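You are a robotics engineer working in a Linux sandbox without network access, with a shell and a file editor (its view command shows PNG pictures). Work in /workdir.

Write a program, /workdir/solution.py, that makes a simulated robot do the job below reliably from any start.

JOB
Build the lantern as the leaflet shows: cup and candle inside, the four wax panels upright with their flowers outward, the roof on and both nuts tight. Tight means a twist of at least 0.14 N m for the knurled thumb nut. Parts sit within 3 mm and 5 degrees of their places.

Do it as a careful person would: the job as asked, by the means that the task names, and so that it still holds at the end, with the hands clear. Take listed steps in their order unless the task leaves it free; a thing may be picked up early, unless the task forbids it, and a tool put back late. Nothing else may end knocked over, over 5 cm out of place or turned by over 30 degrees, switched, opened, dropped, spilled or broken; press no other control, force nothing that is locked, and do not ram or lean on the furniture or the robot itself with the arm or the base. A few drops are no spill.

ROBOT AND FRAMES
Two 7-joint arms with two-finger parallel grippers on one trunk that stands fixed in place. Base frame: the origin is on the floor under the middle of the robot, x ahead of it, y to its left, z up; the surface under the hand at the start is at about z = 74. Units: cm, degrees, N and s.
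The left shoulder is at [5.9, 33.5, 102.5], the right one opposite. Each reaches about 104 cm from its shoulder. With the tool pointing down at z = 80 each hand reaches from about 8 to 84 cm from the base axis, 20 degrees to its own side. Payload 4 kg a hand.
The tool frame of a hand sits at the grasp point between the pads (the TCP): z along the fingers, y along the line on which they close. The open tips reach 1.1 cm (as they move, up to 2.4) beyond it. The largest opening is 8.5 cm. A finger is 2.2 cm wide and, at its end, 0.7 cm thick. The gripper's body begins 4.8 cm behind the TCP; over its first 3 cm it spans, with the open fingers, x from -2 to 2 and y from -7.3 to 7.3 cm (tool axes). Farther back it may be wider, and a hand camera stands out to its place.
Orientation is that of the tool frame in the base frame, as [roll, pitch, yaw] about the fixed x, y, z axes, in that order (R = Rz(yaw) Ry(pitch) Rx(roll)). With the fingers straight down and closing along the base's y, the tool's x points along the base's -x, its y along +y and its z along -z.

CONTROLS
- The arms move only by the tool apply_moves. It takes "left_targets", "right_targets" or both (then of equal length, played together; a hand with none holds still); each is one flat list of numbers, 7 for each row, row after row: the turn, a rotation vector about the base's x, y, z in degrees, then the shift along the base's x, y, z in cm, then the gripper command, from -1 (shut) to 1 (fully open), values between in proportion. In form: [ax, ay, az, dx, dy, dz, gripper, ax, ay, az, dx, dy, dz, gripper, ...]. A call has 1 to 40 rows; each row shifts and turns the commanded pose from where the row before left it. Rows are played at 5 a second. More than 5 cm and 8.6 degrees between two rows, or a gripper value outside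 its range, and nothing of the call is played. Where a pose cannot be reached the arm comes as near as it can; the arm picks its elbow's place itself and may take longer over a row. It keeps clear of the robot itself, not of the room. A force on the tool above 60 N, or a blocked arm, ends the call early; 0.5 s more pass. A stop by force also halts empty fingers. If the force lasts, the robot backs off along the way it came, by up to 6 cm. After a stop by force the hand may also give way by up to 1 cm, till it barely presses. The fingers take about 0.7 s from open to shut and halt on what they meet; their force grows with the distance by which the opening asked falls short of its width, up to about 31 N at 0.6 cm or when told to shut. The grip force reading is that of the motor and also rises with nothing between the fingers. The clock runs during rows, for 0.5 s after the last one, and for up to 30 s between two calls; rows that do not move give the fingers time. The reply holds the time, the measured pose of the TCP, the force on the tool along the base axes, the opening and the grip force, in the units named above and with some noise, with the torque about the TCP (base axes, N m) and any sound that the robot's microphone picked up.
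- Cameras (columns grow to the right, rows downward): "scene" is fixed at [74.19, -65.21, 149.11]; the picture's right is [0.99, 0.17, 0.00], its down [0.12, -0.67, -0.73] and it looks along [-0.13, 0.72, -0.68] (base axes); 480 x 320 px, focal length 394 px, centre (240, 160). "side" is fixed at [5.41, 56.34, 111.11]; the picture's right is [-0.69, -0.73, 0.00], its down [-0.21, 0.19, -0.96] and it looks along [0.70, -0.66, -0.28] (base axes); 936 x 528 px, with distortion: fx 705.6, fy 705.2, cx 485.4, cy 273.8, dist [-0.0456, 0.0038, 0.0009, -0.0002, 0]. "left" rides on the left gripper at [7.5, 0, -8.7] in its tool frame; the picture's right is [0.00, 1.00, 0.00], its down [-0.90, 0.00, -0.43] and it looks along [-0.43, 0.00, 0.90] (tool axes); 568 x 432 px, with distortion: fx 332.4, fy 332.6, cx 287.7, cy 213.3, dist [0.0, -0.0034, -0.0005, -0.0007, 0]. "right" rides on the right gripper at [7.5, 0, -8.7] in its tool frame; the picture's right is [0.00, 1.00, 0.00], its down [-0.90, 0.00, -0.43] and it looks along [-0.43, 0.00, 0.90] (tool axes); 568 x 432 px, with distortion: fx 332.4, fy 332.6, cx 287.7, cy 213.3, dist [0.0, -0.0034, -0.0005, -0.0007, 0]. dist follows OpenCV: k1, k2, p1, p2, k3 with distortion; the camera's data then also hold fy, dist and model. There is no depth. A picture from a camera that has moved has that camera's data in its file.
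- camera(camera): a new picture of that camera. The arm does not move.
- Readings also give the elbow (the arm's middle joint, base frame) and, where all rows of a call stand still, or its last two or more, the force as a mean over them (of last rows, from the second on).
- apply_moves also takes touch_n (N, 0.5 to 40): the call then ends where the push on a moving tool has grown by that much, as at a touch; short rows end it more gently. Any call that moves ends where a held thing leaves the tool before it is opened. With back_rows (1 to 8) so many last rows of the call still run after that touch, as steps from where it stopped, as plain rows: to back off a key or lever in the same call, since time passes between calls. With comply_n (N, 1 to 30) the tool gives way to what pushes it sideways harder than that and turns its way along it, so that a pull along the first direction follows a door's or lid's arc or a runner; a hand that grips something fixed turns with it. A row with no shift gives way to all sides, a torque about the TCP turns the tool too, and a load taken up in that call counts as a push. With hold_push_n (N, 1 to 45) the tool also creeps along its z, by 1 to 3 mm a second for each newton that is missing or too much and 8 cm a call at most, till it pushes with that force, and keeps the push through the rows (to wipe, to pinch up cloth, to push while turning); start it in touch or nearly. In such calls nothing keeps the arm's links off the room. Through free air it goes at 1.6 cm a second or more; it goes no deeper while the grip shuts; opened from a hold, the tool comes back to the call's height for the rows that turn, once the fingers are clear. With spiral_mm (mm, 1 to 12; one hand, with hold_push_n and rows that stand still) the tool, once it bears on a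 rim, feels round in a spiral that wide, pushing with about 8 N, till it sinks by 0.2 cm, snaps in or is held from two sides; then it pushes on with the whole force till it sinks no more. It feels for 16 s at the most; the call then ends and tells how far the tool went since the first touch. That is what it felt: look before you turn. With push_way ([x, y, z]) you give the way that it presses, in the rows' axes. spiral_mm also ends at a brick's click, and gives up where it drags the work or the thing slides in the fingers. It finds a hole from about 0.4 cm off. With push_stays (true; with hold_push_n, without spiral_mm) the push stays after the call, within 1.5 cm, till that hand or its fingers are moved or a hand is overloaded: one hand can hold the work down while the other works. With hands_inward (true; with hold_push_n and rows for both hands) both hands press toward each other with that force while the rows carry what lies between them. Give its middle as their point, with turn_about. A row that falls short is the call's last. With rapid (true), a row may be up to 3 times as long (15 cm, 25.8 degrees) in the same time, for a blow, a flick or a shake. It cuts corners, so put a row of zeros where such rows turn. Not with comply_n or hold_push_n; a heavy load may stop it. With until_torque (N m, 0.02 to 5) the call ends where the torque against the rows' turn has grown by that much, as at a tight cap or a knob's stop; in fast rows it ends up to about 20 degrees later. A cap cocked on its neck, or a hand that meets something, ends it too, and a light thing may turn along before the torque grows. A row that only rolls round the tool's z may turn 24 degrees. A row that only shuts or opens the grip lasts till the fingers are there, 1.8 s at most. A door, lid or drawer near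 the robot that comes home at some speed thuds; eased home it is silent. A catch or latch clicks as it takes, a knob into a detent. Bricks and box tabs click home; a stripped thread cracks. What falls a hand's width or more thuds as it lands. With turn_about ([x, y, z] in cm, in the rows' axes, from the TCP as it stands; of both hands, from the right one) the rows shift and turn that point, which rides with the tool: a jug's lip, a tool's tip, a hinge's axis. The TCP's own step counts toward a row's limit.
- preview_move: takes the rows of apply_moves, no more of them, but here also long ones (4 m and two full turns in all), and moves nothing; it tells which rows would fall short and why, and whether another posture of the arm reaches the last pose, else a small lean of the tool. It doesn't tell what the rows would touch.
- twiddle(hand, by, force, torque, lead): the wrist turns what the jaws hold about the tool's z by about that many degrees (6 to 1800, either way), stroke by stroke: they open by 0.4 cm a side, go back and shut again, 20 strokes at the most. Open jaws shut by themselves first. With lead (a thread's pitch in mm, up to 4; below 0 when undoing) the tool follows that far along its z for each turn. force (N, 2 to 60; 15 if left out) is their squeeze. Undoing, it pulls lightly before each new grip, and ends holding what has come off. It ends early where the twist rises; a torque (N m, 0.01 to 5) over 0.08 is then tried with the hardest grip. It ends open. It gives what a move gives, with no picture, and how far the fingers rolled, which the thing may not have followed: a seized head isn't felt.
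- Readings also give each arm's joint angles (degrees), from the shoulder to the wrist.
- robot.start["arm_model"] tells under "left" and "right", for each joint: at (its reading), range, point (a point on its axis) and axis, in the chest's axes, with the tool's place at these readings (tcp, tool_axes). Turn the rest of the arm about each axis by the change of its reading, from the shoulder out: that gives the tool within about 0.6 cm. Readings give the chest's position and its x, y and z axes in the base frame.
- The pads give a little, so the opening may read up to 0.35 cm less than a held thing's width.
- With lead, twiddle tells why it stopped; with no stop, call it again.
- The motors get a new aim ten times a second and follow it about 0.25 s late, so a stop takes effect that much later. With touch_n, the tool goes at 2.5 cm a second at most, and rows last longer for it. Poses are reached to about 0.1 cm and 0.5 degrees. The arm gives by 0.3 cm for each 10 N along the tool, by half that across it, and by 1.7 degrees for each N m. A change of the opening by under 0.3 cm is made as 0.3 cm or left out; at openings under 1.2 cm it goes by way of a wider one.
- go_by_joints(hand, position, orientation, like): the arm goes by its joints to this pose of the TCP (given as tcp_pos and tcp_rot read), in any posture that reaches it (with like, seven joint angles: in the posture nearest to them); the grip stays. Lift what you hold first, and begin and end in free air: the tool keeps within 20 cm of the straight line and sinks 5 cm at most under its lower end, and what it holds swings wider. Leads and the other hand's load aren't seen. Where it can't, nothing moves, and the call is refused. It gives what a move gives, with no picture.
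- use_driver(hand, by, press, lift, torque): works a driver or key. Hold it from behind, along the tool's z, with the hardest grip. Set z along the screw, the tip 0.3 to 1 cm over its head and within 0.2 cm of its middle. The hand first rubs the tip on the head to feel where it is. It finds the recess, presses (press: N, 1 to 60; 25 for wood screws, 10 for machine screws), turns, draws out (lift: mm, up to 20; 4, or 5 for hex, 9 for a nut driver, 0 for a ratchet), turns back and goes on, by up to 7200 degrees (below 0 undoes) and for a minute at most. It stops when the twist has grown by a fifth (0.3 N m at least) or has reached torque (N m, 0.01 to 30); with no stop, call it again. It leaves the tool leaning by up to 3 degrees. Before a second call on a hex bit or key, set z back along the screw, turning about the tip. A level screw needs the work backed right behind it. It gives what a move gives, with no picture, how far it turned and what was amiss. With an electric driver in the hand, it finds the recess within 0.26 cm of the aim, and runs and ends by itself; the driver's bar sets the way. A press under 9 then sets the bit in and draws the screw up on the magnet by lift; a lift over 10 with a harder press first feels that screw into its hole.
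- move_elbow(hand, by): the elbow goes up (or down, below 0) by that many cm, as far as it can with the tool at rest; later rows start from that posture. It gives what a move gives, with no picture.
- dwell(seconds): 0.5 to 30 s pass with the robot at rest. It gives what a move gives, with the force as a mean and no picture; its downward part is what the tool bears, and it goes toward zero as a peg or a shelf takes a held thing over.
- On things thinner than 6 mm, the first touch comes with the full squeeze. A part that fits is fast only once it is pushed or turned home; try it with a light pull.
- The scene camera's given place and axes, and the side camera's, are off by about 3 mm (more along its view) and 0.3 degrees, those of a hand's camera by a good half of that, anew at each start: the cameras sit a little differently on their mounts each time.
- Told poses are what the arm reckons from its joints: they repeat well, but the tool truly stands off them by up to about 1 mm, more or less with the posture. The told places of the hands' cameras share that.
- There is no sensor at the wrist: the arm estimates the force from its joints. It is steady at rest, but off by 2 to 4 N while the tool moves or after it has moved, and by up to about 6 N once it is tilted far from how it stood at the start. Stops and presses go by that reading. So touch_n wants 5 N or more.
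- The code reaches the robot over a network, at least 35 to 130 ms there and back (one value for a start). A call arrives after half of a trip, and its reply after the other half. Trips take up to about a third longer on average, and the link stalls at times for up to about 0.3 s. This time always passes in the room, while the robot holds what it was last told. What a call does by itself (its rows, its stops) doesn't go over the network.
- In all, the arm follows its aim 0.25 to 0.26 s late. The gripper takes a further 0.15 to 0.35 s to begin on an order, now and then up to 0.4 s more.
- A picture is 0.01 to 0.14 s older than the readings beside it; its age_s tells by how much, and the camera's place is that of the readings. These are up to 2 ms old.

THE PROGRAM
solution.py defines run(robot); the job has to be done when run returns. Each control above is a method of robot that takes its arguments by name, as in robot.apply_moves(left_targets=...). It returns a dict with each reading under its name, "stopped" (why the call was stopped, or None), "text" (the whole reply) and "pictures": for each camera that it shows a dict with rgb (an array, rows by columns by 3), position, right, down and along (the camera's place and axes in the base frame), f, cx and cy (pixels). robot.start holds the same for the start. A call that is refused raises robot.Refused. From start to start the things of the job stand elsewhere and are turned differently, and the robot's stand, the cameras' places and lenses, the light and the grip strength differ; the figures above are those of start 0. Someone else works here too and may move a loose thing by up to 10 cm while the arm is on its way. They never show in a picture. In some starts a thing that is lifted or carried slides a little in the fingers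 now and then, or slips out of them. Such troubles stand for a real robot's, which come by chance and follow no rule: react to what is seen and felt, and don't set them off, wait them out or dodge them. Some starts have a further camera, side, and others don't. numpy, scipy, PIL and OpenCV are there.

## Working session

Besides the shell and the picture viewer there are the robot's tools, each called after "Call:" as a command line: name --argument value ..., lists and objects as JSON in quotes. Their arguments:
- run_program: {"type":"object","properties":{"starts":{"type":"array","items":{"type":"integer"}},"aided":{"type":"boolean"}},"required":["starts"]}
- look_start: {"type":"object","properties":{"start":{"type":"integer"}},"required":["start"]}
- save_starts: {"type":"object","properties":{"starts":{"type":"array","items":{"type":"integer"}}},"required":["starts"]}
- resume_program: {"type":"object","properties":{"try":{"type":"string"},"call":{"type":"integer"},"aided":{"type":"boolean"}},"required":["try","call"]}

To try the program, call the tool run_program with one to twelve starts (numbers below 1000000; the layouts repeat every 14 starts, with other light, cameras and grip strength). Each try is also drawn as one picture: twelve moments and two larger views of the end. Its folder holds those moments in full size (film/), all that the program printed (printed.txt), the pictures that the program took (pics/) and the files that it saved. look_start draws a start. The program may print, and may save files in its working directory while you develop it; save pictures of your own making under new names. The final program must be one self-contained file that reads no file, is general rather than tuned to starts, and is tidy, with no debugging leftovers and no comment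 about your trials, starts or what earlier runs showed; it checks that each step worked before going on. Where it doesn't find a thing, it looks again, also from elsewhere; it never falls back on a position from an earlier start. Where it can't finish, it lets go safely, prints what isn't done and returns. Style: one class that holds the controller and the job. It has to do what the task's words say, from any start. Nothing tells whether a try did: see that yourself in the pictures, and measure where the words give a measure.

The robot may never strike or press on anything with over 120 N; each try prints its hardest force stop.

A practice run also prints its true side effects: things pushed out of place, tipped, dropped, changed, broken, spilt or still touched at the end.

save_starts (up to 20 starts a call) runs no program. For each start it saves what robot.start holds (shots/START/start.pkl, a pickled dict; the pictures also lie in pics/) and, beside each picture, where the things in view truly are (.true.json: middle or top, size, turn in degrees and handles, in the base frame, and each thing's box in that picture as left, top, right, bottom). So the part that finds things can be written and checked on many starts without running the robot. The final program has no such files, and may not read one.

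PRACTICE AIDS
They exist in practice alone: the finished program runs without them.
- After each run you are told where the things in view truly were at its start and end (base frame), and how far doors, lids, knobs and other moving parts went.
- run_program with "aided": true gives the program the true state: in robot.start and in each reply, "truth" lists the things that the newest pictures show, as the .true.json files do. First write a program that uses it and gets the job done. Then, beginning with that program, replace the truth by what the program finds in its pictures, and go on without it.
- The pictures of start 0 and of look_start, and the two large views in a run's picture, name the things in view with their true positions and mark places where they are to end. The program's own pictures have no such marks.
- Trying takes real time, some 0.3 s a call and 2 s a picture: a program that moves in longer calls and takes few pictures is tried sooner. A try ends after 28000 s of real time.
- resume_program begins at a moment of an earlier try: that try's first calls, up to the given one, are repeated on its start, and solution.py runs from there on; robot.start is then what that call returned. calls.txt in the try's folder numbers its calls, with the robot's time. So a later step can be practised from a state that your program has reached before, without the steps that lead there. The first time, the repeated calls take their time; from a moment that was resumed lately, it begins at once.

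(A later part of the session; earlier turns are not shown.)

```bash
cd /workdir && cat src/a_vision.py
```

```text
"""Builds the wax panel lantern: cup, candle, four panels, roof and two thumb nuts.

Things are found by matching simple solid models to the pictures of the hand cameras.
Lengths are in cm, angles in degrees and forces in N; a pose is a 4 x 4 matrix.
"""
from itertools import product
from operator import attrgetter, itemgetter
from types import SimpleNamespace as Record

import cv2
import numpy as np
from numpy.linalg import inv, norm
from scipy.ndimage import binary_opening, gaussian_filter1d, label
from scipy.spatial import ConvexHull
from scipy.spatial.transform import Rotation

# ---------------------------------------------------------------- poses

UP = np.array([0.0, 0.0, 1.0])


def pose(place=(0, 0, 0), turn=(0, 0, 0)):
    """The pose with this origin and this rotation vector."""
    T = np.eye(4)
    T[:3, :3] = Rotation.from_rotvec(turn, degrees=True).as_matrix()
    T[:3, 3] = place
    return T


def put(T, points):
    return np.asarray(points, float) @ T[:3, :3].T + T[:3, 3]


def turn_of(T):
    return Rotation.from_matrix(T[:3, :3]).as_rotvec(degrees=True)


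def bearing(vector):
    return np.degrees(np.arctan2(vector[1], vector[0]))


def toward(angle):
    return np.array([np.cos(np.radians(angle)), np.sin(np.radians(angle)), 0.0])


def wrap(angle):
    return (angle + 180) % 360 - 180


def tilt_of(T):
    """The angle between a pose's z axis and the vertical."""
    return np.degrees(np.arccos(np.clip(T[2, 2], -1, 1)))


def downward(place, heading, lean=0.0):
    """A tool pose with the fingers down, the camera toward heading and the tips leaning that way."""
    return pose(place, heading * UP) @ pose(turn=(180, 0, 0)) @ pose(turn=(0, lean, 0))


# ---------------------------------------------------------------- solid models

TABLE, DARK, BRASS, RED, WAX, WOOD, UNKNOWN = range(7)
COLOURS = np.array([[115, 145, 168], [48, 49, 51], [150, 120, 35], [185, 55, 80],
                    [190, 185, 165], [130, 98, 62], [0, 0, 0]], np.float32)


def circle(radius, x=0.0, y=0.0, count=32):
    angles = np.arange(count) * 2 * np.pi / count
    return np.c_[x + radius * np.cos(angles), y + radius * np.sin(angles)]


def box(x0, x1, y0, y1):
    return np.array([[x0, y0], [x1, y0], [x1, y1], [x0, y1]], float)


def rounded(half_x, half_y, radius):
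    angles = np.radians(np.add.outer([0, 90, 180, 270], [0, 22.5, 45, 67.5, 90])).ravel()
    centres = np.repeat([[1, 1], [-1, 1], [-1, -1], [1, -1]], 5, 0) * [half_x - radius, half_y - radius]
    return centres + radius * np.c_[np.cos(angles), np.sin(angles)]


def at_height(points, z):
    return np.c_[points, np.full(len(points), z)]


def solid(foot, z0, z1, stuff, top=None):
    """A convex prism or frustum, as its face planes and its edges (two ends, two face normals)."""
    low, high = at_height(foot, z0), at_height(foot if top is None else top, z1)
    next_low, next_high = np.roll(low, -1, 0), np.roll(high, -1, 0)
    side = np.cross(next_low - low, high - low)
    side /= norm(side, axis=1)[:, None]
    side *= np.sign(np.sum(side * (low + high - (low + high).mean(0)), 1))[:, None]
    up = np.tile(UP, (len(low), 1))
    planes = np.r_[np.c_[side, np.sum(side * low, 1)], [[0, 0, -1, -z0], [0, 0, 1, z1]]]
    edges = np.concatenate([np.stack([low, next_low, side, -up], 1), np.stack([high, next_high, side, up], 1),
                            np.stack([low, high, side, np.roll(side, 1, 0)], 1)])
    return Record(planes=planes, edges=edges, first=np.array([0]), stuff=np.array([stuff]))


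def joined(*shapes):
    starts = np.cumsum([0] + [len(shape.planes) for shape in shapes])
    return Record(planes=np.concatenate([shape.planes for shape in shapes]),
                  edges=np.concatenate([shape.edges for shape in shapes]),
                  first=np.concatenate([shape.first + start for shape, start in zip(shapes, starts)]),
                  stuff=np.concatenate([shape.stuff for shape in shapes]))


def moved(shape, T):
    normals = shape.planes[:, :3] @ T[:3, :3].T
    edges = shape.edges @ T[:3, :3].T
    edges[:, :2] += T[:3, 3]
    return Record(planes=np.c_[normals, shape.planes[:, 3] + normals @ T[:3, 3]], edges=edges,
                  first=shape.first, stuff=shape.stuff)


def distance(shape, points):
    """A lower bound of each point's distance from the shape."""
    beyond = points @ shape.planes[:, :3].T - shape.planes[:, 3]
    return np.maximum.reduceat(beyond, shape.first, axis=-1).min(-1)


def cast(shape, eye, points):
    """Where the rays from the eye first meet the shape (1 is at the points), and what stuff they meet."""
    slope = (points - eye) @ shape.planes[:, :3].T
    slope[np.abs(slope) < 1e-9] = 1e-9
    way = (shape.planes[:, 3] - shape.planes[:, :3] @ eye) / slope
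    enter = np.maximum.reduceat(np.where(slope < 0, way, -np.inf), shape.first, 1)
    leave = np.minimum.reduceat(np.where(slope > 0, way, np.inf), shape.first, 1)
    enter[(enter > leave) | (enter < 0)] = np.inf
    first = enter.min(1)
    return first, np.where(np.isinf(first), TABLE, shape.stuff[enter.argmin(1)])


# ---------------------------------------------------------------- the kit

TABLE_Z = 74.0
BASE_TOP, POST_TOP, STUD_TOP = 1.4, 8.7, 10.0
RECESS_FLOOR, CUP_FLOOR, ROOF_PLATE = 0.9, 0.2, 0.3
GROOVE, POST = 4.4, 4.6      # from the frame's middle to a groove, and to the middle of a post
PANEL_HALF, PANEL_HEIGHT = 3.95, 7.2
SLOT_FLOOR, BLOCK_TOP = 0.6, 2.0
NUT_LEAD_IN = 0.4            # how far a nut sinks over its stud before the thread begins
SLOTS = (-7.2, -2.4, 2.4, 7.2)
CORNERS = np.array([[1, 1], [-1, 1], [-1, -1], [1, -1]])
STUDS = POST * CORNERS[::2]
STUD = joined(solid(circle(0.3, count=16), POST_TOP, STUD_TOP - 0.18, BRASS),
              solid(circle(0.3, count=16), STUD_TOP - 0.18, STUD_TOP, BRASS, circle(0.18, count=16)))


def frame_shape():
    sections = (box(4.0, 5.2, 4.0, 5.2), box(3.6, 4.01, 4.85, 5.2), box(4.85, 5.2, 3.6, 4.01), box(3.6, 4.1, 3.6, 4.1))
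    return joined(solid(rounded(5.7, 5.7, 0.4), 0.12, BASE_TOP, DARK),
                  *[solid(section * corner, BASE_TOP, POST_TOP, DARK) for corner in CORNERS for section in sections],
                  *[moved(STUD, pose((x, y, 0))) for x, y in STUDS])


def square_ring(half_x, half_y, count=4):
    corners = CORNERS * [half_x, half_y]
    return np.concatenate([a + (b - a) * k / count for a, b in zip(corners, np.roll(corners, 1, 0))
                           for k in range(count)]).reshape(-1, 2)


def row(x0, x1, y, count):
    return np.c_[np.linspace(x0, x1, count), np.full(count, y)]


# Each kind has a shape, its height, the turn after which it looks the same (0 if round), its radius on the
# table, and probes: points at one height that show a certain colour from every side.
KINDS = {
    'leaflet': Record(
        shape=solid(box(-21, 21, 0, 19.5), 0, 26.5, UNKNOWN, box(-21, 21, 18.5, 19.5)),
        height=26.5, period=360, radius=21.0,
        probes=[('pale', 0.6, row(-20, 20, 0.7, 15)), ('solid', 6.0, row(-20, 20, 5.5, 9)),
                ('solid', 0.0, row(-19, 19, 9.0, 9)), ('free', 0.0, row(-20, 20, -1.2, 15)),
                ('free', 0.0, np.array([[-22.5, 1.0], [22.5, 1.0], [-22.5, 4.0], [22.5, 4.0]]))]),
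    'frame': Record(
        shape=frame_shape(), height=STUD_TOP, period=180, radius=8.0,
        probes=[('dark', 0.8, np.r_[square_ring(5.0, 5.0), circle(2.0, count=4)]),
                ('dark', 5.0, POST * CORNERS), ('dark', 7.8, POST * CORNERS), ('warm', 9.3, STUDS),
                ('free', 0.0, square_ring(7.0, 7.0))]),
    'block': Record(
        shape=joined(*[solid(box(-4.8, 4.8, y0, y1), 0, BLOCK_TOP, WOOD) for y0, y1 in
                       ((-9.2, -7.5), (-6.9, -2.7), (-2.1, 2.1), (2.7, 6.9), (7.5, 9.2))],
                     solid(box(-4.7, 4.7, -9.0, 9.0), 0, BLOCK_TOP - 0.02, DARK)),
        height=BLOCK_TOP, period=180, radius=10.4,
        probes=[('timber', 1.8, square_ring(4.3, 8.7, 6)),
                ('warm', 1.8, np.concatenate([row(-3, 3, y, 3) for y in (-8.5, -4.8, 0, 4.8, 8.5)])),
                ('free', 0.0, square_ring(5.9, 10.3, 6))]),
    'roof': Record(
        shape=joined(solid(rounded(5.8, 5.8, 0.5), 0, ROOF_PLATE, DARK),
                     solid(circle(3.6), ROOF_PLATE, 1.8, DARK, circle(1.69)), solid(circle(1.69), 1.8, 4.3, DARK),
                     solid(circle(1.75), 4.3, 4.6, BRASS), solid(circle(1.45), 4.3, 4.601, DARK)),
        height=4.6, period=90, radius=8.0,
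        probes=[('dark', 0.2, square_ring(5.1, 5.1)), ('warm', 4.5, circle(1.6, count=12)),
                ('dark', 4.5, circle(0.5, count=4)), ('free', 0.0, square_ring(6.8, 6.8))]),
    'cup': Record(
        shape=solid(circle(2.2), 0, 2.2, BRASS), height=2.2, period=0, radius=2.2,
        probes=[('gold', 1.0, circle(0.9, count=6)), ('warm', 1.8, circle(1.8, count=10)),
                ('free', 0.0, circle(3.4, count=12))]),
    'candle': Record(
        shape=solid(circle(1.8), 0, 4.2, RED), height=5.4, period=0, radius=1.8,
        probes=[('red', 1.0, circle(1.2, count=8)), ('red', 4.0, circle(1.3, count=8)),
                ('free', 0.0, circle(3.2, count=12))]),
    'nut': Record(
        shape=joined(solid(circle(0.62), 0, 0.55, BRASS), solid(circle(1.03), 0.55, 1.55, BRASS),
                     solid(circle(1.03), 1.55, 1.7, BRASS, circle(0.9))),
        height=1.7, period=0, radius=1.05,
        probes=[('gold', 1.2, circle(0.3, count=3)), ('warm', 1.2, circle(0.7, count=6)),
                ('free', 0.0, circle(2.0, count=10)), ('free', 1.2, circle(1.7, count=10))]),
    'panel': Record(
        shape=moved(solid(rounded(PANEL_HALF, 3.6, 0.08), -0.25, 0.25, WAX), pose((0, 0, 3.6), (90, 0, 0))),
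        height=PANEL_HEIGHT, period=180, radius=4.0,
        probes=[('pale', 7.0, row(-3.5, 3.5, 0, 8))]),
}


def fallen(kind, length, height, radius, probes=()):
    """What a kind is like before it is tipped by a quarter turn toward x, which brings the pose tipped upright."""
    tipped = pose((length / 2, 0, height / 2), (0, -90, 0))
    return Record(shape=moved(KINDS[kind].shape, tipped), height=height, period=360, radius=radius, probes=probes,
                  tipped=tipped)


# A part that has fallen over counts as a kind of its own. The probes are the candle's wick and the nut's bore.
KINDS['toppled candle'] = fallen('candle', 4.2, 3.6, 3.0, [('timber', 1.8, row(-3.1, -2.5, 0, 4))])
KINDS['toppled nut'] = fallen('nut', 1.7, 2.06, 1.3)
KINDS['upturned nut'] = fallen('toppled nut', 2.06, 1.7, 1.05, [('drab', 1.7, circle(0.1, count=4))])
FALLEN = {'candle': ('toppled candle',), 'nut': ('toppled nut', 'upturned nut')}


def seats(place, quarters):
    return [pose(turn=90 * quarter * UP) @ pose(place) for quarter in quarters]


# How each part is held: its width between the pads, the heights of the finger tips and of the top of the hold
# above its foot, and where. How it is fitted: its seats in the frame, the turns about the vertical that a seat
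# allows, and the level in the frame at which it first meets its guide. A panel's flowers face its -y.
PARTS = {
    'frame': Record(width=1.6, tips=5.7, top=POST_TOP, holds=4.4 * CORNERS, headings=range(0, 360, 90)),
    'cup': Record(width=4.4, tips=0.8, top=2.2, holds=[(0, 0)], headings=range(0, 360, 15),
                  seats=seats((0, 0, RECESS_FLOOR), [0]), turns=(0, 90, 180, 270), entry=BASE_TOP),
    'candle': Record(width=3.6, tips=2.4, top=4.2, holds=[(0, 0)], headings=range(0, 360, 15),
                     seats=seats((0, 0, RECESS_FLOOR + CUP_FLOOR), [0]), turns=(0, 90, 180, 270),
                     entry=RECESS_FLOOR + 2.2),
    'panel': Record(width=0.5, tips=4.6, top=PANEL_HEIGHT, holds=[(0, 0)], headings=(0, 180),
                    seats=seats((0, -GROOVE, BASE_TOP), range(4)), turns=(0,), entry=POST_TOP),
    'roof': Record(width=3.4, tips=2.3, top=4.6, holds=[(0, 0)], headings=range(0, 360, 15),
                   seats=seats((0, 0, POST_TOP), [0]), turns=(0, 180), entry=STUD_TOP),
    'nut': Record(width=2.08, tips=0.5, top=1.6, holds=[(0, 0)], headings=range(0, 360, 15),
                  seats=seats((POST, POST, STUD_TOP - NUT_LEAD_IN), [0, 2]), turns=(0, 90, 180, 270), entry=STUD_TOP),
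    'toppled candle': Record(width=3.6, tips=0.8, top=3.6, holds=[(-0.2, 0)], headings=(0, 180)),
    'toppled nut': Record(width=2.08, tips=0.35, top=2.0, holds=[(-0.5, 0)], headings=(0, 180)),
    'upturned nut': Record(width=2.08, tips=0.33, top=1.2, holds=[(0, 0)], headings=(0, 180)),
}

# ---------------------------------------------------------------- the hand

CAMERA = pose((7.5, 0, -8.7)) @ pose(turn=(0, -25.48, 0)) @ pose(turn=(0, 0, 90))
FULL_OPENING = 8.5
PAD_LENGTH, PAD_HALF_WIDTH, PAD_THICKNESS = 3.75, 1.1, 0.7


def tip_reach(opening):
    """How far the finger tips reach beyond the TCP; they advance as the linkage shuts."""
    return np.sqrt(32.66 - (opening / 2 - 0.5) ** 2) - 3.3


def pads_shape(opening):
    face = rounded(PAD_HALF_WIDTH, PAD_LENGTH / 2, 0.35)
    pad = solid(face, -PAD_THICKNESS / 2, PAD_THICKNESS / 2, DARK)
    y, z = (opening + PAD_THICKNESS) / 2, tip_reach(opening) - PAD_LENGTH / 2
    return joined(*[moved(pad, pose((0, side * y, z), (90, 0, 0))) for side in (-1, 1)])


def links_shape(opening):
    """A generous cover of the finger links behind the pads."""
    y, tip = opening / 2, tip_reach(opening)
    solids = []
    for side in ([1, -1], [1, 1]):
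        solids += [solid(box(-0.9, 0.9, y + 0.6, y + 2.2) * side, tip - 3.5, tip - 0.1, UNKNOWN,
                         box(-0.9, 0.9, y + 0.6, y + 1.5) * side),
                   solid(box(-1.5, 1.5, y - 0.05, y + 2.4) * side, tip - 6.5, tip - 3.4, UNKNOWN),
                   solid(box(-2.0, 2.0, min(y + 0.3, 1.0), 7.5) * side, -8.0, tip - 4.4, UNKNOWN,
                         box(-2.0, 2.0, y + 0.3, y + 3.4) * side)]
    return joined(*solids)


def hand_balls(opening):
    """Balls (x, y, z, radius in the tool frame) that cover the gripper, its camera and the wrist."""
    y, tip = opening / 2, tip_reach(opening)
    balls = [(x, y + 0.4, tip - back, 0.5) for x in (-0.65, 0.65) for back in (0.5, 1.5, 2.5, 3.5)]
    balls += [(0, y + 0.8, tip - back, 0.8) for back in (1.5, 2.8)]
    balls += [(0, y + 1.3, tip - 4.7, 1.5), (0, min(y + 2.4, 5.6), tip - 6.3, 2.0), (0, 2.2, -6.6, 2.1),
              (0, 4.9, -8.3, 2.0), (5.5, 2.5, -17.5, 2.6)]
    balls += [(x, -y, z, radius) for x, y, z, radius in balls]
    balls += [(0, 0, -z, 4.6) for z in (11, 14.5, 18, 22, 26, 30)] + [(7.9, 0, -9.8, 2.2), (5, 0, -11.5, 1.8)]
    return np.array(balls)


# ---------------------------------------------------------------- pictures

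def ramp(value, low, high):
    return np.clip((value - low) / (high - low), 0, 1)


def tones(rgb):
    """Lightness, yellowness and redness, in which the stuffs differ whatever the shade."""
    log = np.log(np.maximum(rgb, 0) + 12)
    red, green, blue = np.moveaxis(log, -1, 0)
    return np.stack([log.mean(-1), np.minimum(red + green - 2 * blue, 1.0), np.minimum(2 * (red - green), 1.0)], -1)
< truncated lines 311-328 >
...lue = np.moveaxis(cv2.GaussianBlur(rgb, (0, 0), 0.6), -1, 0)
    light = (red + green + blue) / COLOURS[TABLE].sum()
    warmth = (red - blue) / (red + blue + 20)
    yellow = (green - blue) / (green + blue + 20)
    free = ramp(light, 0.4, 0.52) * ramp(-warmth, 0.05, 0.1)
    warm, gold, dim = ramp(yellow, 0.06, 0.16), ramp(yellow, 0.24, 0.38), ramp(-light, -0.7, -0.52)
    pale = ramp(light, 0.6, 0.8) * ramp(warmth, -0.08, -0.03) * ramp(-warmth, -0.24, -0.17)
    return {'free': free, 'solid': 1 - free, 'warm': warm, 'pale': pale, 'gold': gold, 'drab': dim * (1 - gold),
            'timber': np.maximum(warm, pale), 'blue': ramp(-warmth, 0.12, 0.165),
            'dark': dim * ramp(-warmth, -0.2, -0.1) * (1 - free),
            'red': ramp((red - green) / (red + green + 20), 0.15, 0.3) * ramp(-yellow, -0.08, 0.0)}


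def make_view(picture, tool, mount, opening):
    """A hand camera's picture with its pose; mount corrects the camera's nominal place on the tool."""
    rgb = balanced(picture['rgb'])
    return Record(rgb=rgb, tones=tones(rgb), maps=None, screens=[], T=tool @ CAMERA @ mount, tool=tool,
                  opening=opening, focal=np.array([picture['f'], picture.get('fy', picture['f'])]),
                  centre=np.array([picture['cx'], picture['cy']]) - 0.5, lens=picture.get('dist', np.zeros(5)))


def altered(view, **changes):
    return Record(**{**vars(view), 'maps': None, **changes})


def hand_in(view):
    return moved(joined(pads_shape(view.opening), links_shape(view.opening)), view.tool)


def project(view, points):
    local = (points - view.T[:3, 3]) @ view.T[:3, :3]
    depth = np.maximum(local[..., 2], 1e-3)
    x, y = np.clip(local[..., 0] / depth, -3, 3), np.clip(local[..., 1] / depth, -3, 3)
    k1, k2, p1, p2 = view.lens[:4]
    r2 = np.minimum(x * x + y * y, 2)
    scale = 1 + k1 * r2 + k2 * r2 * r2
    return np.stack([x * scale + 2 * p1 * x * y + p2 * (r2 + 2 * x * x),
                     y * scale + 2 * p2 * x * y + p1 * (r2 + 2 * y * y)], -1) * view.focal + view.centre


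def sample(image, pixels):
    """The image's values at a two-dimensional array of pixel places; zero outside."""
    return cv2.remap(image, pixels.astype(np.float32), None, cv2.INTER_LINEAR)


def maps_of(view):
    """The view's colour maps, blanked where the hand or a screening shape hides the table; 'seen' marks the rest."""
    if view.maps is None:
        height, width = view.rgb.shape[:2]
        columns, rows = np.meshgrid(np.arange(2, width, 4), np.arange(2, height, 4))
        rays = np.c_[(np.c_[columns.ravel(), rows.ravel()] - view.centre) / view.focal, np.ones(rows.size)]
        ways = [cast(shape, view.T[:3, 3], put(view.T, rays))[0] for shape in (hand_in(view), *view.screens)]
        clear = np.isinf(ways).all(0).reshape(rows.shape)
        seen = cv2.erode(cv2.resize(clear.astype(np.float32), (width, height)), np.ones((9, 9), np.uint8))
        view.maps = {name: fits * seen for name, fits in colour_maps(view.rgb).items()}
        view.maps['seen'] = seen
    return view.maps


def floor_grid(centre, span, step):
    """A square grid of points on the table."""
    axis = np.arange(-round(span / step), round(span / step) + 1) * step
    return np.stack(np.meshgrid(centre[0] + axis, centre[1] + axis, [TABLE_Z], indexing='ij'), -1)[:, :, 0]


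def evidence(views, colour, points):
    """How well points fit a colour: free space needs one view that sees the table, a solid needs them all."""
    pixels = [project(view, points) for view in views]
    fits = np.array([sample(maps_of(view)[colour], at) for view, at in zip(views, pixels)])
    seen = np.sum([sample(maps_of(view)['seen'], at) for view, at in zip(views, pixels)], 0)
    unseen = np.maximum(1 - seen, 0)
    return (fits.max(0) if colour == 'free' else fits.sum(0) / np.maximum(seen, 1)) + 0.35 * unseen


def likeness(views, kind, T):
    """How well a thing's own colours show where it would be in this pose, from 0 to 1."""
    return min((evidence(views, colour, put(T, at_height(points, z))[None]).mean()
                for colour, z, points in KINDS[kind].probes if colour != 'free'), default=0.0)


def table_outline(views):
    """The lines (x, y, offset) that bound the largest stretch of blue table in the views."""
    grid = floor_grid((66, 0), 46, 0.5)
    blue = cv2.blur(evidence(views, 'blue', grid), (3, 3)) > 0.55
    labels, _ = label(binary_opening(blue, np.ones((5, 5))))
    return ConvexHull(grid[labels == 1 + np.bincount(labels.ravel())[1:].argmax()][:, :2]).equations


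def search(views, kind, centre, span, step=0.4):
    """The likeliest standing places of a kind of thing around a centre, as (score, pose), the best first."""
    probes, period = KINDS[kind].probes, KINDS[kind].period
    border = int(max(norm(points, axis=1).max() for _, _, points in probes) / step) + 2
    grid = floor_grid(centre, span + border * step, step)
    layers = [evidence(views, colour, grid + z * UP).astype(np.float32) for colour, z, _ in probes]
    size = len(grid) - 2 * border
    best, best_yaw = np.zeros((size, size)), np.zeros((size, size))
    for yaw in np.arange(0, period or 1, 3 if kind == 'leaflet' else 5):
        score = 1.0
        for layer, (_, _, points) in zip(layers, probes):
            cells = np.round(points @ pose(turn=yaw * UP)[:2, :2].T / step).astype(int) + border
            score = score * (0.02 + sum(layer[i:i + size, j:j + size] for i, j in cells) / len(cells))
        best_yaw[score > best] = yaw
        best = np.maximum(best, score)
    best = cv2.GaussianBlur(best, (0, 0), 0.7) ** (1 / len(probes))
    places = grid[border:-border, border:-border]
    found = []
    for _ in range(5):
        cell = np.unravel_index(best.argmax(), best.shape)
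        found.append((best[cell], pose(places[cell], best_yaw[cell] * UP)))
        best[norm(places - places[cell], axis=2) < max(2.0, 0.6 * KINDS[kind].radius)] = 0
    return found


def outline(view, shape, around):
    """Visible points on the shape's edges where two stuffs meet in the picture."""
    eye = view.T[:3, 3]
    start, end, normal_a, normal_b = shape.edges.transpose(1, 0, 2)
    front_a, front_b = np.sum((eye - start) * normal_a, 1) > 0, np.sum((eye - start) * normal_b, 1) > 0
    shown = (front_a != front_b) | (front_a & (np.sum(normal_a * normal_b, 1) < 0.7))
    start, end = start[shown], end[shown]
    lengths = norm(project(view, start) - project(view, end), axis=1)
    counts = np.clip(np.round(lengths / 3), lengths > 0.5, 100).astype(int)
    edge = np.repeat(np.arange(len(counts)), counts)
    share = (np.arange(len(edge)) - np.repeat(np.cumsum(counts) - counts, counts) + 0.5) / counts[edge]
    points = start[edge] + (end - start)[edge] * share[:, None]
    across = np.cross((end - start)[edge], points - eye)
    across *= (norm(points - eye, axis=1) / norm(across, axis=1) / view.focal[0])[:, None]
    scene = joined(shape, *around)
    pixels = project(view, points)
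    keep = np.all((pixels > 5) & (pixels < np.array(view.rgb.shape[1::-1]) - 6), 1)
    keep[keep] = cast(scene, eye, points[keep])[0] > 0.998
    points, across, pixels = points[keep], across[keep], pixels[keep]
    far_a, a, b, far_b = [cast(scene, eye, points + k * across)[1] for k in (-2.5, -0.05, 0.05, 2.5)]
    keep = (a == far_a) & (b == far_b) & (a != b) & (a != UNKNOWN) & (b != UNKNOWN)
    keep &= norm(TONES[a] - TONES[b], axis=1) > 0.6
    normals = project(view, points + across) - pixels
    normals /= norm(normals, axis=1)[:, None]
    return Record(points=points[keep], pixels=pixels[keep], normals=normals[keep],
                  contrast=(TONES[b] - TONES[a])[keep])


def find_edges(view, line, reach):
    """For each outline point the nearest fitting edge in the picture, and whether there is one."""
    if not len(line.points):
        return line.pixels, np.zeros(0, bool)
    pitch = 0.25
    offsets = np.arange(-reach - 3, reach + 3.01, pitch)
    pixels = line.pixels[:, None] + offsets[:, None] * line.normals[:, None]
    index = np.arange(len(pixels))

    def slope(profiles, direction):
        along = np.einsum('ijk,ik->ij', profiles, direction) / (np.sum(direction ** 2, 1)[:, None] + 1e-6)
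        return gaussian_filter1d(along, 0.7 / pitch, axis=1, order=1, mode='nearest') / pitch

    rough = slope(sample(view.tones, pixels), line.contrast)
    peaks = (rough >= np.roll(rough, 1, 1)) & (rough >= np.roll(rough, -1, 1)) & (np.abs(offsets) <= reach)
    strength = rough * peaks * (1 - 0.4 * (offsets / reach) ** 2)
    peak = np.clip(strength.argmax(1), 8, len(offsets) - 9)
    colours = sample(view.rgb, pixels)
    fine = slope(colours, colours[index, peak + 7] - colours[index, peak - 7])
    top = np.where(np.abs(offsets - offsets[peak, None]) <= 1, fine, -np.inf).argmax(1)
    before, at, after = fine[index, top - 1], fine[index, top], fine[index, top + 1]
    shift = offsets[top] + pitch * np.clip(0.5 * (before - after) / np.minimum(before - 2 * at + after, -1e-9), -1, 1)
    return line.pixels + shift[:, None] * line.normals, strength.max(1) > 0.06


def align(trace, slack, reaches):
    """Finds the small motions (shift, turn) that lay outlines on the edges in their pictures.

    trace(*motions) lists (view, outline, locate), where locate(*other_motions) gives the outline's pixels.
    slack holds, for each motion, the expected sizes of its six components. Returns the motions as poses,
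    the share of the outline that lies on edges, and the number of outline points.
    """
    def motions(x):
        return [pose(part[:3], part[3:]) for part in x.reshape(-1, 6)]

    slack = np.maximum(np.ravel(slack), 1e-4)
    x, units, support, count = np.zeros(len(slack)), np.eye(len(slack)), 0.0, 0
    for reach in reaches:
        marks = [(line, locate, *find_edges(view, line, reach)) for view, line, locate in trace(*motions(x))]
        count = sum(len(line.points) for line, *_ in marks)
        if count < 8:
            return motions(x), 0.0, count

        def misses(x):
            tried = motions(x)
            return np.concatenate([np.sum((locate(*tried) - edges) * line.normals, 1)[found]
                                   for line, locate, edges, found in marks])

        miss = misses(x)
        change = np.stack([(misses(x + 1e-3 * unit) - miss) / 1e-3 for unit in units], 1) * slack
        for _ in range(4):
            weighted = change.T / (1 + (miss / (0.25 * reach)) ** 2) / max(0.25 * reach, 0.8) ** 2
            x = x - slack * np.linalg.solve(weighted @ change + units, weighted @ miss + x / slack)
            miss = misses(x)
        support = np.sum(np.exp(-miss ** 2 / 2)) / count
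    return motions(x), support, count


def fit(views, shape, T, slack, around=(), pivot=None, reaches=(12, 6, 3, 2)):
    """Refines a shape's pose. slack is in the axes of pivot (the pose itself if left out)."""
    pivot = T if pivot is None else pivot
    local = inv(pivot) @ T

    def trace(motion):
        for view in views:
            line = outline(view, moved(shape, pivot @ motion @ local), [hand_in(view), *around])
            points = put(inv(pivot @ motion), line.points)
            yield view, line, lambda other, v=view, p=points: project(v, put(pivot @ other, p))

    (motion,), support, count = align(trace, [slack], reaches)
    return Record(T=pivot @ motion @ local, support=support, count=count)


def best_fit(views, shape, starts, slack, around, pivot=None):
    return max((fit(views, shape, T, slack, around, pivot) for T in starts), key=attrgetter('support'))


def fit_posture(views, kind, T, around):
    """Whether a part near this pose stands or how it has fallen, as its kind and its fit."""
    ranked = []
    for posture in (kind, *FALLEN[kind]):
        for yaw in range(0, KINDS[posture].period or 1, 30):
            match = fit(views, KINDS[posture].shape, T @ pose(turn=yaw * UP), (1, 1, 0, 0, 0, 15), around)
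            mark = likeness(views, posture, match.T) if posture != kind else 0
            ranked.append((match.support + max(mark - 0.3, 0), posture, match))
    return max(ranked, key=itemgetter(0))[1:]


def fit_mount(views, shape, T, slack, around=()):
    """How a camera truly sits on its hand, from views of a shape whose own pose has this slack."""
    def trace(mount, motion):
        for view in views:
            line = outline(altered(view, T=view.T @ mount), moved(shape, T @ motion), [hand_in(view), *around])
            points = put(inv(T @ motion), line.points)
            yield view, line, lambda a, b, v=view, p=points: project(v, put(v.T @ inv(a) @ inv(v.T) @ T @ b, p))

    (mount, motion), support, _ = align(trace, [(0.2, 0.2, 0.3, 0.25, 0.25, 0.25), slack], (14, 8, 4, 2, 2))
    return Record(mount=mount, T=T @ motion, support=support)


def panel_slide(view, T):
    """How far a held panel is below this pose. Seen edge-on, it ends at the first step in colour past the pads."""
    corners = put(inv(view.tool) @ T, [(x, 0, PANEL_HEIGHT) for x in (-PANEL_HALF, PANEL_HALF)])
    x, _, depth = min(corners, key=itemgetter(0))
    depths = tip_reach(view.opening) - np.arange(0.6, 3.3, 0.02)
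    strip = np.stack(np.meshgrid(x, np.linspace(-0.15, 0.15, 9), depths), -1)[:, 0]
    profile = tones(sample(view.rgb, project(view, put(view.tool, strip))).mean(0)) * [0.5, 3, 0.5]
    steps = norm(gaussian_filter1d(profile, 4.5, 0, 1, mode='nearest'), axis=1)
    clear = np.flatnonzero(steps > 0.028)
    return depths[clear[0] + steps[clear[0]:clear[0] + 20].argmax()] - depth if len(clear) else 0.0


def flower_share(views, T, side, around):
    """How much of a panel's face (side is -1 or 1 along its y) is coloured, and how many pixels show it."""
    xs, zs = np.meshgrid(np.linspace(-2.8, 2.8, 15), np.linspace(3.6, 6.2, 8))
    points = put(T, np.c_[xs.ravel(), np.full(xs.size, 0.26 * side), zs.ravel()])
    coloured = area = 0.0
    for view in views:
        eye = view.T[:3, 3]
        rays = eye - points
        facing = side * rays @ T[:3, 1] / norm(rays, axis=1)
        pixels = project(view, points)[None]
        shown = (facing > 0.2) & (sample(maps_of(view)['seen'], pixels)[0] > 0.9)
        shown &= cast(joined(*around), eye, points)[0] > 0.99
        weight = shown * 0.15 * facing * (view.focal[0] / norm(rays, axis=1)) ** 2
        red, green, blue = np.log(sample(view.rgb, pixels)[0] + 12).T
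        coloured += weight @ ((red - green > 0.2) | (blue - green > 0.15))
        area += weight.sum()
    return coloured / max(area, 1), area


def spot_contrast(view, points, inner, outer):
    """For each point of a level face, how much the colour within inner differs from the ring at outer."""
    def colours(radius):
        ring = points[:, None] + at_height(circle(radius, count=8), 0)
        return sample(view.rgb, project(view, ring))

    seen = sample(maps_of(view)['seen'], project(view, points)[None])[0] > 0.9
    return seen * norm(colours(inner).mean(1) - np.median(colours(outer), 1), axis=1)
```

```bash
cd /workdir && sed -n 310,505p src/b_job.py
```

```text
        """Looks from close by for a part that may have fallen over, and tells whether it is there."""
        kind, around = kind_of(name), self.shapes()
        for T in self.likely_places(views, name, 0.5)[:3]:
            hand = min(HANDS, key=lambda hand: norm(self.to_wrist(hand, T)))
            close = [altered(view, screens=around) for view in self.look_around(hand, T)]
            posture, match = fit_posture(close, kind, search(close, kind, T[:2, 3], 4, 0.2)[0][1], around)
            if match.support > 0.4:
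                self.record(name.replace(kind, posture), match.T)
                return True
        return False

    def find_in_frame(self, views, name):
        """Looks for a part at its free seats in the frame."""
        for seat in self.free_seats(name, turns=[0]):
            self.record(name, self.where('frame') @ seat, 'frame')
            if self.sight(views, name) and likeness(views, kind_of(name), self.where(name)) > 0.55:
                return
            del self.things[name]

    def find_panels(self, views, names):
        """Finds the panels that stand in the block."""
        names = iter(names)
        for y in SLOTS:
            poses = [self.where('block') @ pose((0, y, SLOT_FLOOR)) @ lean for lean in STRAYS['block'].starts]
            shares = np.round([likeness(views, 'panel', T) for T in poses], 1)
            if shares.max() > 0.6 and (name := next(names, None)):
                self.record(name, poses[shares.argmax()], 'block')

    def face_panel(self, views, name):
        """Turns what is known of a panel to agree with the side that has the flowers; tells whether that shows."""
        T = self.where(name)
        (front, front_area), (back, back_area) = [flower_share(views, T, side, self.shapes(name)) for side in (-1, 1)]
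        if max(front_area, back_area) < 100:
            return False
        if (front < 0.08) if front_area > back_area else (back > 0.08):
            self.record(name, T @ pose(turn=180 * UP), self.things[name].carrier)
        return True

    def take_stock(self, views):
        """Finds the things anew, except the parts that are fitted, and tells whether none is missing."""
        self.things = {name: self.things[name] for name in ('frame', *self.done) if self.done}
        if not self.find_on_table(views, 'frame'):
            return False
        names = [name for name in ('leaflet', 'block', 'roof', 'cup', 'candle', *NUTS) if name not in self.done]
        panels = [name for name in PANELS if name not in self.done]
        handled = [name for name in self.next_parts() if kind_of(name) in self.origin]
        toppling = [name for name in handled if kind_of(name) in FALLEN]
        beside = [altered(view, screens=self.shapes()) for view in views]
        for name in names:
            if name not in toppling:
                self.find_on_table(beside, name)
        if 'block' in self.things:
            self.find_panels(views, panels)
        for name in handled:
            if name not in self.things and not (name in toppling and self.find_dropped(beside, name)):
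                self.find_in_frame(views, name)
        for name in panels:
            if name in self.things and not self.face_panel(views, name):
                del self.things[name]
        return len(self.things) == 1 + len(self.done + names + panels)

    def survey(self):
        """Looks over the table from above, from more places if something is not found."""
        views = []
        self.park_both()
        for lookouts in LOOKOUTS:
            for hand, places in lookouts.items():
                self.park(other_hand(hand))
                self.set_fingers(hand, FULL_OPENING)
                for reach, angle, lean in places:
                    place = self.shoulder[hand] + reach * toward(angle)
                    self.travel(hand, downward((*place[:2], HIGH), angle, lean), HIGH)
                    views.append(self.look(hand))
                if hand not in self.mount:
                    self.mount[hand] = self.calibrate_roughly(views[-len(places):])
            if self.take_stock(views):
                break
        self.table = table_outline(views)

    def check_load(self, view, hand):
        """Measures how the load sits between the pads, in which it may have slid down or twisted."""
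        name, pads = self.load(hand), self.tool(hand) @ pose((0, 0, 1.2))
        kind, T, around = kind_of(name), self.where(name), self.shapes(name)
        shape, turn = KINDS[kind].shape, {'panel': 0.2, 'roof': 3.0}.get(kind, 0.0)
        slack = (0.05, 0.05, 0, 0.2, 1.5, turn) if kind == 'panel' else (0.2, 0.1, 0, 0.3, 1, turn)
        if kind == 'panel':
            T = fit([view], shape, T, slack, around, pads).T
            slide = panel_slide(view, T)
        else:
            starts = [raised(T, -drop) for drop in (0, 0.6, 1.2)]
            slide = T[2, 3] - best_fit([view], shape, starts, (0, 0.1, 0.5, 0, 0, turn), around, pads).T[2, 3]
        match = fit([view], shape, raised(T, -slide if abs(slide) > 0.2 else 0), slack, around, pads)
        if match.support < 0.4:
            raise Trouble(f'the {name} does not sit right in the fingers')
        self.record(name, match.T, hand)

    def inspect(self, hand, name, seat):
        """Checks from two places that a part which was just let go sits in its seat."""
        tool, middle = self.tool(hand), self.where('frame')[:3, 3]
        side = np.sign(tool[:3, 1] @ (middle + toward(self.azimuth(hand, tool) + 180) - tool[:3, 3]))
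        views = [self.look(hand)]
        self.travel(hand, raised(tool @ pose((0, 8 * side, 0)), max(self.free_level(hand) - tool[2, 3], 0)))
        views.append(self.look(hand))
        if name not in NUTS:
            self.sight(views, 'frame')
        if not self.sight(views, name, 0.35):
            raise Trouble(f'the {name} does not show in its seat')
        if kind_of(name) == 'panel':
            self.face_panel(views, name)
        error = inv(seat) @ self.things[name].local
        centre = KINDS[kind_of(name)].height / 2 * UP
        if norm(put(error, centre) - centre) > 0.3 or norm(turn_of(error)) > 5:
            raise Trouble(f'the {name} does not sit as it should')

    def sight_stud(self, view, seat):
        """Corrects the lantern's place by its roof, and then by the stud of one seat."""
        before = self.where('roof')
        match = fit([view], KINDS['roof'].shape, before, (0.5, 0.5, 0, 0, 0, 2), self.shapes('roof'))
        if match.support < 0.4:
            raise Trouble('the lantern is no longer where it was')
        self.record('frame', match.T @ inv(before) @ self.where('frame'))
        stud = self.where('frame') @ pose((*seat[:2, 3], 0))
        match = fit([view], STUD, stud, (0.15, 0.15, 0, 0, 0, 0), self.shapes('frame'), reaches=(5, 3, 2))
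        if match.support > 0.5:
            self.record('frame', match.T @ inv(stud) @ self.where('frame'))

    def find_holes(self, hand):
        """Finds which corners of the held roof have the holes."""
        self.move(hand, self.within_reach(hand, raised(self.tool(hand), 3.0)), 1.0)
        view = self.look(hand)
        self.check_load(view, hand)
        roof = self.where('roof')
        contrast = spot_contrast(view, put(roof, at_height(POST * CORNERS, ROOF_PLATE / 2)), 0.12, 0.7)
        if contrast[1::2].max() > contrast[::2].max():
            self.record('roof', roof @ pose(turn=90 * UP), hand)

    # ------------------------------------------------------------ planning

    def grips(self, name, leans):
        """The poses in which the tool can hold a part."""
        part, T = PARTS[kind_of(name)], self.where(name)
        for lean, hold, heading in product(leans, part.holds, part.headings):
            sine = np.sin(np.radians(lean))
            tips = np.r_[hold, part.tips + 0.7 * sine] + 0.55 * (part.top - part.tips) * sine * toward(heading)
            yield T @ drawn_back(downward(tips, heading, lean), tip_reach(part.width))

    def hover_over(self, name, grip, gap=3.0):
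        """The pose behind a grip in which the finger tips stand clear of the part by a gap."""
        return drawn_back(grip, KINDS[kind_of(name)].height - PARTS[kind_of(name)].tips + gap)

    def strain(self, hand, T):
        """A cost that grows toward the arm's limits. A hand that leans forward needs more of its last joint."""
        wrist, spin = self.to_wrist(hand, T), self.spin(hand, T) * (1 + 1.5 * max(T[2, 0], 0))
        return (spin / 110) ** 4 + (max(norm(wrist) - 64, 32 - wrist[0], 0) / 5) ** 2

    def good_grips(self, name, leans=(0,)):
        """(cost, hand, grip) for each grip that a hand reaches without touching other things."""
        obstacles = joined(*self.shapes(name))
        opening = PARTS[kind_of(name)].width + 2 * FINGER_PLAY
        for grip in self.grips(name, leans):
            hover = self.hover_over(name, grip)
            hands = [hand for hand in HANDS if self.reaches(hand, grip, hover)]
            room = min(self.clearance(T, opening, obstacles) for T in (grip, hover)) if hands else 0
            cost = 3 * max(2.0 - room, 0) ** 2 + (180 - tilt_of(grip)) / 5
            yield from ((cost + self.strain(hand, grip), hand, grip) for hand in hands if room > 0.2)

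    def free_seats(self, name, turns=None):
        """The poses in the frame that a part may take: at the seat that it is in, or else at the empty ones."""
        part = PARTS[kind_of(name)]
        users = [[other for other in self.carried_by('frame') if kind_of(other) == kind_of(name)
                  and norm(self.things[other].local[:2, 3] - seat[:2, 3]) < 2] for seat in part.seats]
        wanted = [name] if [name] in users else []
        return [seat @ pose(turn=turn * UP) for seat, user in zip(part.seats, users) if user == wanted
                for turn in turns or part.turns]

    def crew(self, frame):
        """The hands that reach every seat of a frame that stands so."""
        return [hand for hand in HANDS if norm(frame[:2, 3] - self.shoulder[hand][:2]) <= FRAME_REACH]

    def ways_to_fit(self, name):
        """(cost, name, hand, grip, seat) for each way to take a part and seat it with one hand."""
        kind, frame = kind_of(name), self.where('frame')
        for cost, hand, grip in self.good_grips(name):
            hold = inv(self.where(name)) @ grip
            heading = bearing(hold[:3, 0])
            if hand not in self.crew(frame) or (kind == 'roof' and abs(wrap(4 * heading)) > 1):
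                continue
            if kind != 'panel':
                hold = pose(turn=-heading * UP) @ hold
            yield from ((cost + self.strain(hand, frame @ seat @ hold), name, hand, grip, seat)
                        for seat in self.free_seats(name))

    def gaps(self, name, points):
        """The distances, seen from above, between points and a thing on the table."""
        x, y, _ = np.moveaxis(put(inv(self.where(name)), points), -1, 0)
        half = {'frame': (5.7, 5.7), 'roof': (5.8, 5.8), 'block': (4.8, 9.2), 'leaflet': (21, 10)}.get(name)
```

```bash
cd /workdir && cat dev/exp_tip.py; cat dev/harness.py; cat dev/lt.sh dev/lg.sh; ls runs | tail -20
```

```text
def _knock(b, name, part):
    """dev: tips a part the wrong way, to make a fallen one"""
    k = kind_of(name); K = KINDS[k]
    length = {'nut': 2.06, 'candle': 3.6, 'toppled nut': 1.7}[k]; height = {'nut': 1.7, 'candle': 4.2, 'toppled nut': 2.06}[k]
    T0 = b.things.pop(name).local
    T = T0 @ pose(turn=180 * UP) if K.period else pose(T0[:3, 3], _RNG.uniform(-180, 180) * UP)
    KINDS['fake'] = Record(shape=moved(K.shape, pose(turn=(180 if K.period else 0) * UP)), height=K.height, period=360, radius=K.radius, probes=K.probes,
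                           tipped=pose((length / 2, 0, height / 2), (0, -90, 0)))
    PARTS['fake'] = part
    b.record('fake', T)
    b.tip('fake')


def _build(self):
    global _RNG
    _RNG = np.random.default_rng(int(self.readings['left_tcp_pos'][0] * 100))
    self.survey(); self.ready_frame()
    want = [list(NUTS)]; self.next_parts = lambda: want[0]; self.origin['nut'] = self.origin['candle'] = None
    def step(label, f):
        for _ in range(3):
            try: f(); break
            except Trouble as t:
                print(label, 'trouble', t); self.empty_hands(); self.survey()
        self.survey(); print(label, [n for n in self.things if kind_of(want[0][0]) in n])
    def up():
        for n in list(self.things):
            if 'ed ' in n: self.tip(n)
    def over():
        name = next((n for n in self.things if 'toppled' in n), None)
        if name: _knock(self, name, PARTS['toppled nut'])
    step('lay', lambda: _knock(self, min((n for n in NUTS if n in self.things), key=lambda n: self.where(n)[0, 3]), Record(width=2.08, tips=0.45, top=1.3, holds=[(0, 0)], headings=(0, 180))))
    step('over', over); step('up', up); step('up', up)
    want[0] = ['candle']
    step('lay', lambda: _knock(self, 'candle', Record(width=3.6, tips=1.2, top=3.0, holds=[(0, 0)], headings=(0, 180))))
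    step('up', up)
LanternBuilder.build = _build


# ---- dev harness (not part of the final program)
import pickle, traceback, time as _time
np.set_printoptions(suppress=True, linewidth=200, precision=2)
_LOG = open('log.txt', 'w'); _VIEWS = []; _B = [None]; _N = [0]
_SH={'lantern frame':'frame','candle cup':'cup','votive candle':'candle','flower wax panel':'panel','lantern roof':'roof','knurled thumb nut':'nut','slotted panel block':'block','lantern leaflet':'leaflet'}
def _w(*a):
    print(*a, file=_LOG); _LOG.flush()
def _f(a):
    if isinstance(a, np.ndarray) and a.shape == (4, 4):
        return f'<{a[:3,3]} y{bearing(a[:3,0]):.1f} t{min(tilt_of(a),180-tilt_of(a)):.1f}>'
    if isinstance(a, Record): return 'rec'
    if isinstance(a, (list, tuple)) and a and isinstance(a[0], Record): return f'{len(a)} recs'
    if isinstance(a, float): return f'{a:.2f}'
    if callable(a): return 'fn'
    return str(a)
_fit0 = fit
def fit(views, shape, T, slack, *a, **k):
    r = _fit0(views, shape, T, slack, *a, **k)
    kind = next((n for n, q in KINDS.items() if q.shape is shape), 'other')
    _w(f'      fit {kind} sup {r.support:.2f} n {r.count} d {r.T[:3,3]-T[:3,3]} r {turn_of(r.T@inv(T))} -> {_f(r.T)}')
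    return r
_fm0 = fit_mount
def fit_mount(*a):
    r = _fm0(*a); _w(f'      mount sup {r.support:.2f} {r.mount[:3,3]} {turn_of(r.mount)} frame {_f(r.T)}'); return r
class _Robot:
    def __init__(s, robot): s._r = robot; s.start = robot.start
    def __getattr__(s, name):
        f = getattr(s._r, name)
        if not callable(f) or name == 'Refused': return f
        def g(**k):
            r = f(**k); _N[0] += 1
            if name == 'camera':
                b = _B[0]; tr = r.get('truth') or []
                tr = tr['things'] if isinstance(tr, dict) else tr
                _VIEWS.append(dict(hand=k['camera'], picture=r['pictures'][k['camera']], readings={q: v for q, v in b.readings.items() if q not in ('pictures', 'truth')},
                                   things={n: b.where(n) for n in b.things}, carriers={n: t.carrier for n, t in b.things.items()}, mount=dict(b.mount), truth=tr, call=_N[0]))
                _w(f'    #{_N[0]} VIEW {len(_VIEWS)-1}', ' '.join(f"{_SH.get(t['name'])}{t['centre']}y{t['yaw']:.0f}" + (f"t{t['tilt']}" if t.get('tilt') else '') for t in tr))
            else:
                h = k.get('hand') or ('left' if 'left_targets' in k else 'right')
                n = len(k.get(h + '_targets', [])) // 7
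                if h + '_tcp_pos' in r:
                    _w(f"    #{_N[0]} {name[:5]} {h[0]} n{n} t{r['clock']} p{r[h+'_tcp_pos']} r{r[h+'_tcp_rot']} F{r[h+'_wrist_force']} w{r[h+'_gripper_width']} g{r[h+'_gripper_force']} J3,7 {r[h+'_joint angles'][2]},{r[h+'_joint angles'][6]}", 'TOUCH' if 'as was asked' in (r['stopped'] or '') else (r['stopped'] or '')[:250], f"L{_f(_B[0].where(_B[0].load(h)) if 0 else pose(r[h+'_tcp_pos'], Rotation.from_euler('xyz', r[h+'_tcp_rot'], degrees=True).as_rotvec(degrees=True)) @ _B[0].things[_B[0].load(h)].local)}" if _B[0].load(h) else '')
                extra = [l for l in r['text'].split('\n') if not l.startswith(('left_', 'right_', 'clock', 'chest', 'stopped in row', 'left joints', 'right joints'))]
                if extra: _w('        TEXT', ' | '.join(extra)[:900])
            return r
        return g
def _trace(name):
    f = getattr(LanternBuilder, name)
    def g(self, *a, **k):
        _w(f'  > {name}', *[_f(x) for x in a])
        try: r = f(self, *a, **k)
        except Trouble as e:
            _w(f'  ! {name}: {e}'); raise
        if r is not None and not isinstance(r, (list, Record)): _w(f'  < {name}', _f(r))
        return r
    setattr(LanternBuilder, name, g)
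for _n in ('survey', 'pick', 'shift', 'seat', 'install', 'let_go', 'tighten', 'ready_frame', 'calibrate', 'put_back', 'inspect', 'set_down', 'tip', 'find_dropped'):
    if hasattr(LanternBuilder, _n): _trace(_n)
SETBACKS = 5
_ps0 = panel_slide
def panel_slide(*a):
    r = _ps0(*a); _w(f'      slide {r:.2f}'); return r
_fs0 = flower_share
def flower_share(*a):
    r = _fs0(*a); _w(f'      flowers side {a[2]} {r[0]:.2f} area {r[1]:.0f}'); return r
_insp = LanternBuilder.inspect
def _inspect(self, hand, name, seat):
    try: _insp(self, hand, name, seat)
    finally:
        if name in self.things:
            er = inv(seat) @ self.things[name].local; c = KINDS[kind_of(name)].height / 2 * UP
            _w(f'  INSPECT {name} {put(er, c) - c} {turn_of(er)}')
LanternBuilder.inspect = _inspect
def _verdict(robot):
    seen = {}
    for cam in ('scene',):
        tr = robot.camera(camera=cam).get('truth') or []
        tr = tr['things'] if isinstance(tr, dict) else tr
    _w('FINAL', ' '.join(f"{_SH.get(t['name'])}{t['centre']}y{t['yaw']:.0f}" + (f"t{t['tilt']}" if t.get('tilt') else '') for t in tr))
def run(robot):
    b = _B[0] = LanternBuilder(_Robot(robot)); t = _time.process_time()
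    try: b.build()
    except Exception:
        _w(traceback.format_exc()); print(traceback.format_exc()[-400:])
    _verdict(robot)
    _w('END', b.done, 'cpu', _time.process_time() - t, {n: _f(b.where(n)) for n in b.things})
    for v in _VIEWS:
        v['picture'] = dict(v['picture']); v['picture']['rgb'] = cv2.imencode('.png', v['picture']['rgb'])[1]
    pickle.dump(_VIEWS, open('views.pkl', 'wb'))
_fp0 = fit_posture
def fit_posture(*a):
    global fit
    f = fit; fit = _fit0
    try: r = _fp0(*a)
    finally: fit = f
    _w(f'      POSTURE {r[0]} sup {r[1].support:.2f} {_f(r[1].T)}'); return r
#!/bin/sh
# lt.sh RUN : log with only nut/candle truth, without posture fits
sed -e 's/\(VIEW [0-9]*\) .*\(candle[^ ]* [^ ]* [^ ]*\) .*roof[^ ]* [^ ]* [^ ]*/\1 \2/' -e 's/\(VIEW [0-9]*\) .*roof[^ ]* [^ ]* [^ ]*/\1/' -e 's/block\[.*//' -e 's/  */ /g' -e 's/, /,/g' -e 's/ apply / /' /workdir/runs/$1*/log.txt | grep -v "fit \(frame\|block\|roof\|cup\)\|flowers\|^ fit *$"
#!/bin/sh
# lg.sh RUNPREFIX  : compact log
sed -e 's/\(VIEW [0-9]*\) .*/\1/' -e 's/  */ /g' -e 's/, /,/g' /workdir/runs/$1*/log.txt
015_start221
015_start222
015_start223
015_start224
015_start225
015_start226
015_start227
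015_start228
015_start229
015_start230
015_start231
016_start2
016_start5
017_start2
017_start5
017_start7
018_start11
018_start19
018_start2
018_start8
```

```bash
cd /workdir && dev/lt.sh 018_start2 | grep -v "^ fit\|mount" | cut -c1-230 | grep -n -B14 -A6 "blocked" | head -70
```

```text
47- > let_go left fake
48- #39 l n1 t91.0 p[61.98,36.05,76.9] r[-179.9,0.0,-128.7] F[-0.7,-1.0,-0.1] w3.63 g0.1 J3,7 -24.5,113.4 
49- #40 l n6 t92.7 p[62.02,36.07,80.78] r[-179.9,0.1,-128.7] F[0.2,0.3,0.7] w3.63 g0.1 J3,7 -25.9,114.4 
50- > shift fake fn [55] <[1.03 0. 0.85] y0.0 t90.0>
51- > pick left fake <[61.02 34.77 76.39] y51.3 t55.0>
52- #41 l n39 t102.0 p[58.68,32.18,78.84] r[178.9,-55.1,52.0] F[-1.1,-0.4,0.9] w3.63 g0.1 J3,7 -11.8,17.0 
53- #42 VIEW 12 candle[54.0,-15.1,76.7]y150 nut[62.0,36.0,74.8]y92 nut[65.1,5.2,74.8]y59 
54- #43 l n2 t103.0 p[59.69,33.04,78.0] r[-179.5,-54.8,51.2] F[0.5,-1.4,0.1] w3.63 g0.1 J3,7 -12.1,19.2 
55- #44 VIEW 13 candle[54.0,-15.1,76.7]y150 nut[62.0,36.0,74.8]y92 nut[65.1,5.2,74.8]y59 
56- #45 l n4 t104.6 p[60.6,34.31,76.82] r[179.6,-55.2,52.0] F[-0.1,-1.5,1.8] w3.63 g0.1 J3,7 -10.8,17.3 
57- #46 l n1 t105.3 p[60.78,34.59,76.6] r[179.6,-55.1,51.9] F[-1.0,-2.5,1.4] w3.63 g0.1 J3,7 -10.6,17.3 
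58- #47 l n1 t106.1 p[61.03,34.75,76.37] r[179.7,-55.1,51.9] F[-0.4,-2.7,1.6] w3.63 g0.0 J3,7 -10.4,17.4 
59- #48 l n1 t107.4 p[61.03,34.74,76.38] r[179.6,-55.1,51.9] F[-0.5,-2.6,1.8] w2.03 g42.3 J3,7 -10.4,17.3 
60- > set_down left <[61.47 35.34 75.03] y51.3 t90.0> 11.50
61: #49 l n19 t112.3 p[61.98,36.01,88.68] r[179.5,28.5,50.5] F[0.0,0.5,-0.4] w2.03 g41.3 J3,7 -54.2,121.9 stopped in row 18 (left hand): the arm was blocked (hand on something outside); the commanded pose is now the measured one L<[6
62- TEXT the left wrist leant on something,up to 38 N | stops so far: 1
63: ! set_down: stopped in row 18 (left hand): the arm was blocked (hand on something outside); the commanded pose is now the measured one
64: ! shift: stopped in row 18 (left hand): the arm was blocked (hand on something outside); the commanded pose is now the measured one
65: ! tip: stopped in row 18 (left hand): the arm was blocked (hand on something outside); the commanded pose is now the measured one
66- > put_back left
67- > set_down left <[62. 36.04 74. ] y51.6 t0.0> 12.00
68- #50 l n14 t115.6 p[60.98,34.78,88.33] r[-179.9,-55.1,51.4] F[-0.8,-0.2,1.0] w2.03 g41.5 J3,7 -11.6,34.3 L<[61.99 36.05 85.95] y51.5 t0.1>
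69- TEXT stops so far: 1
70- #51 l n29 t122.0 p[61.01,34.78,76.39] r[-179.9,-55.3,51.4] F[-1.2,-1.7,5.6] w2.03 g41.9 J3,7 -8.5,17.3 L<[62.02 36.06 74.02] y51.5 t0.2>
71- TEXT stops so far: 1
```

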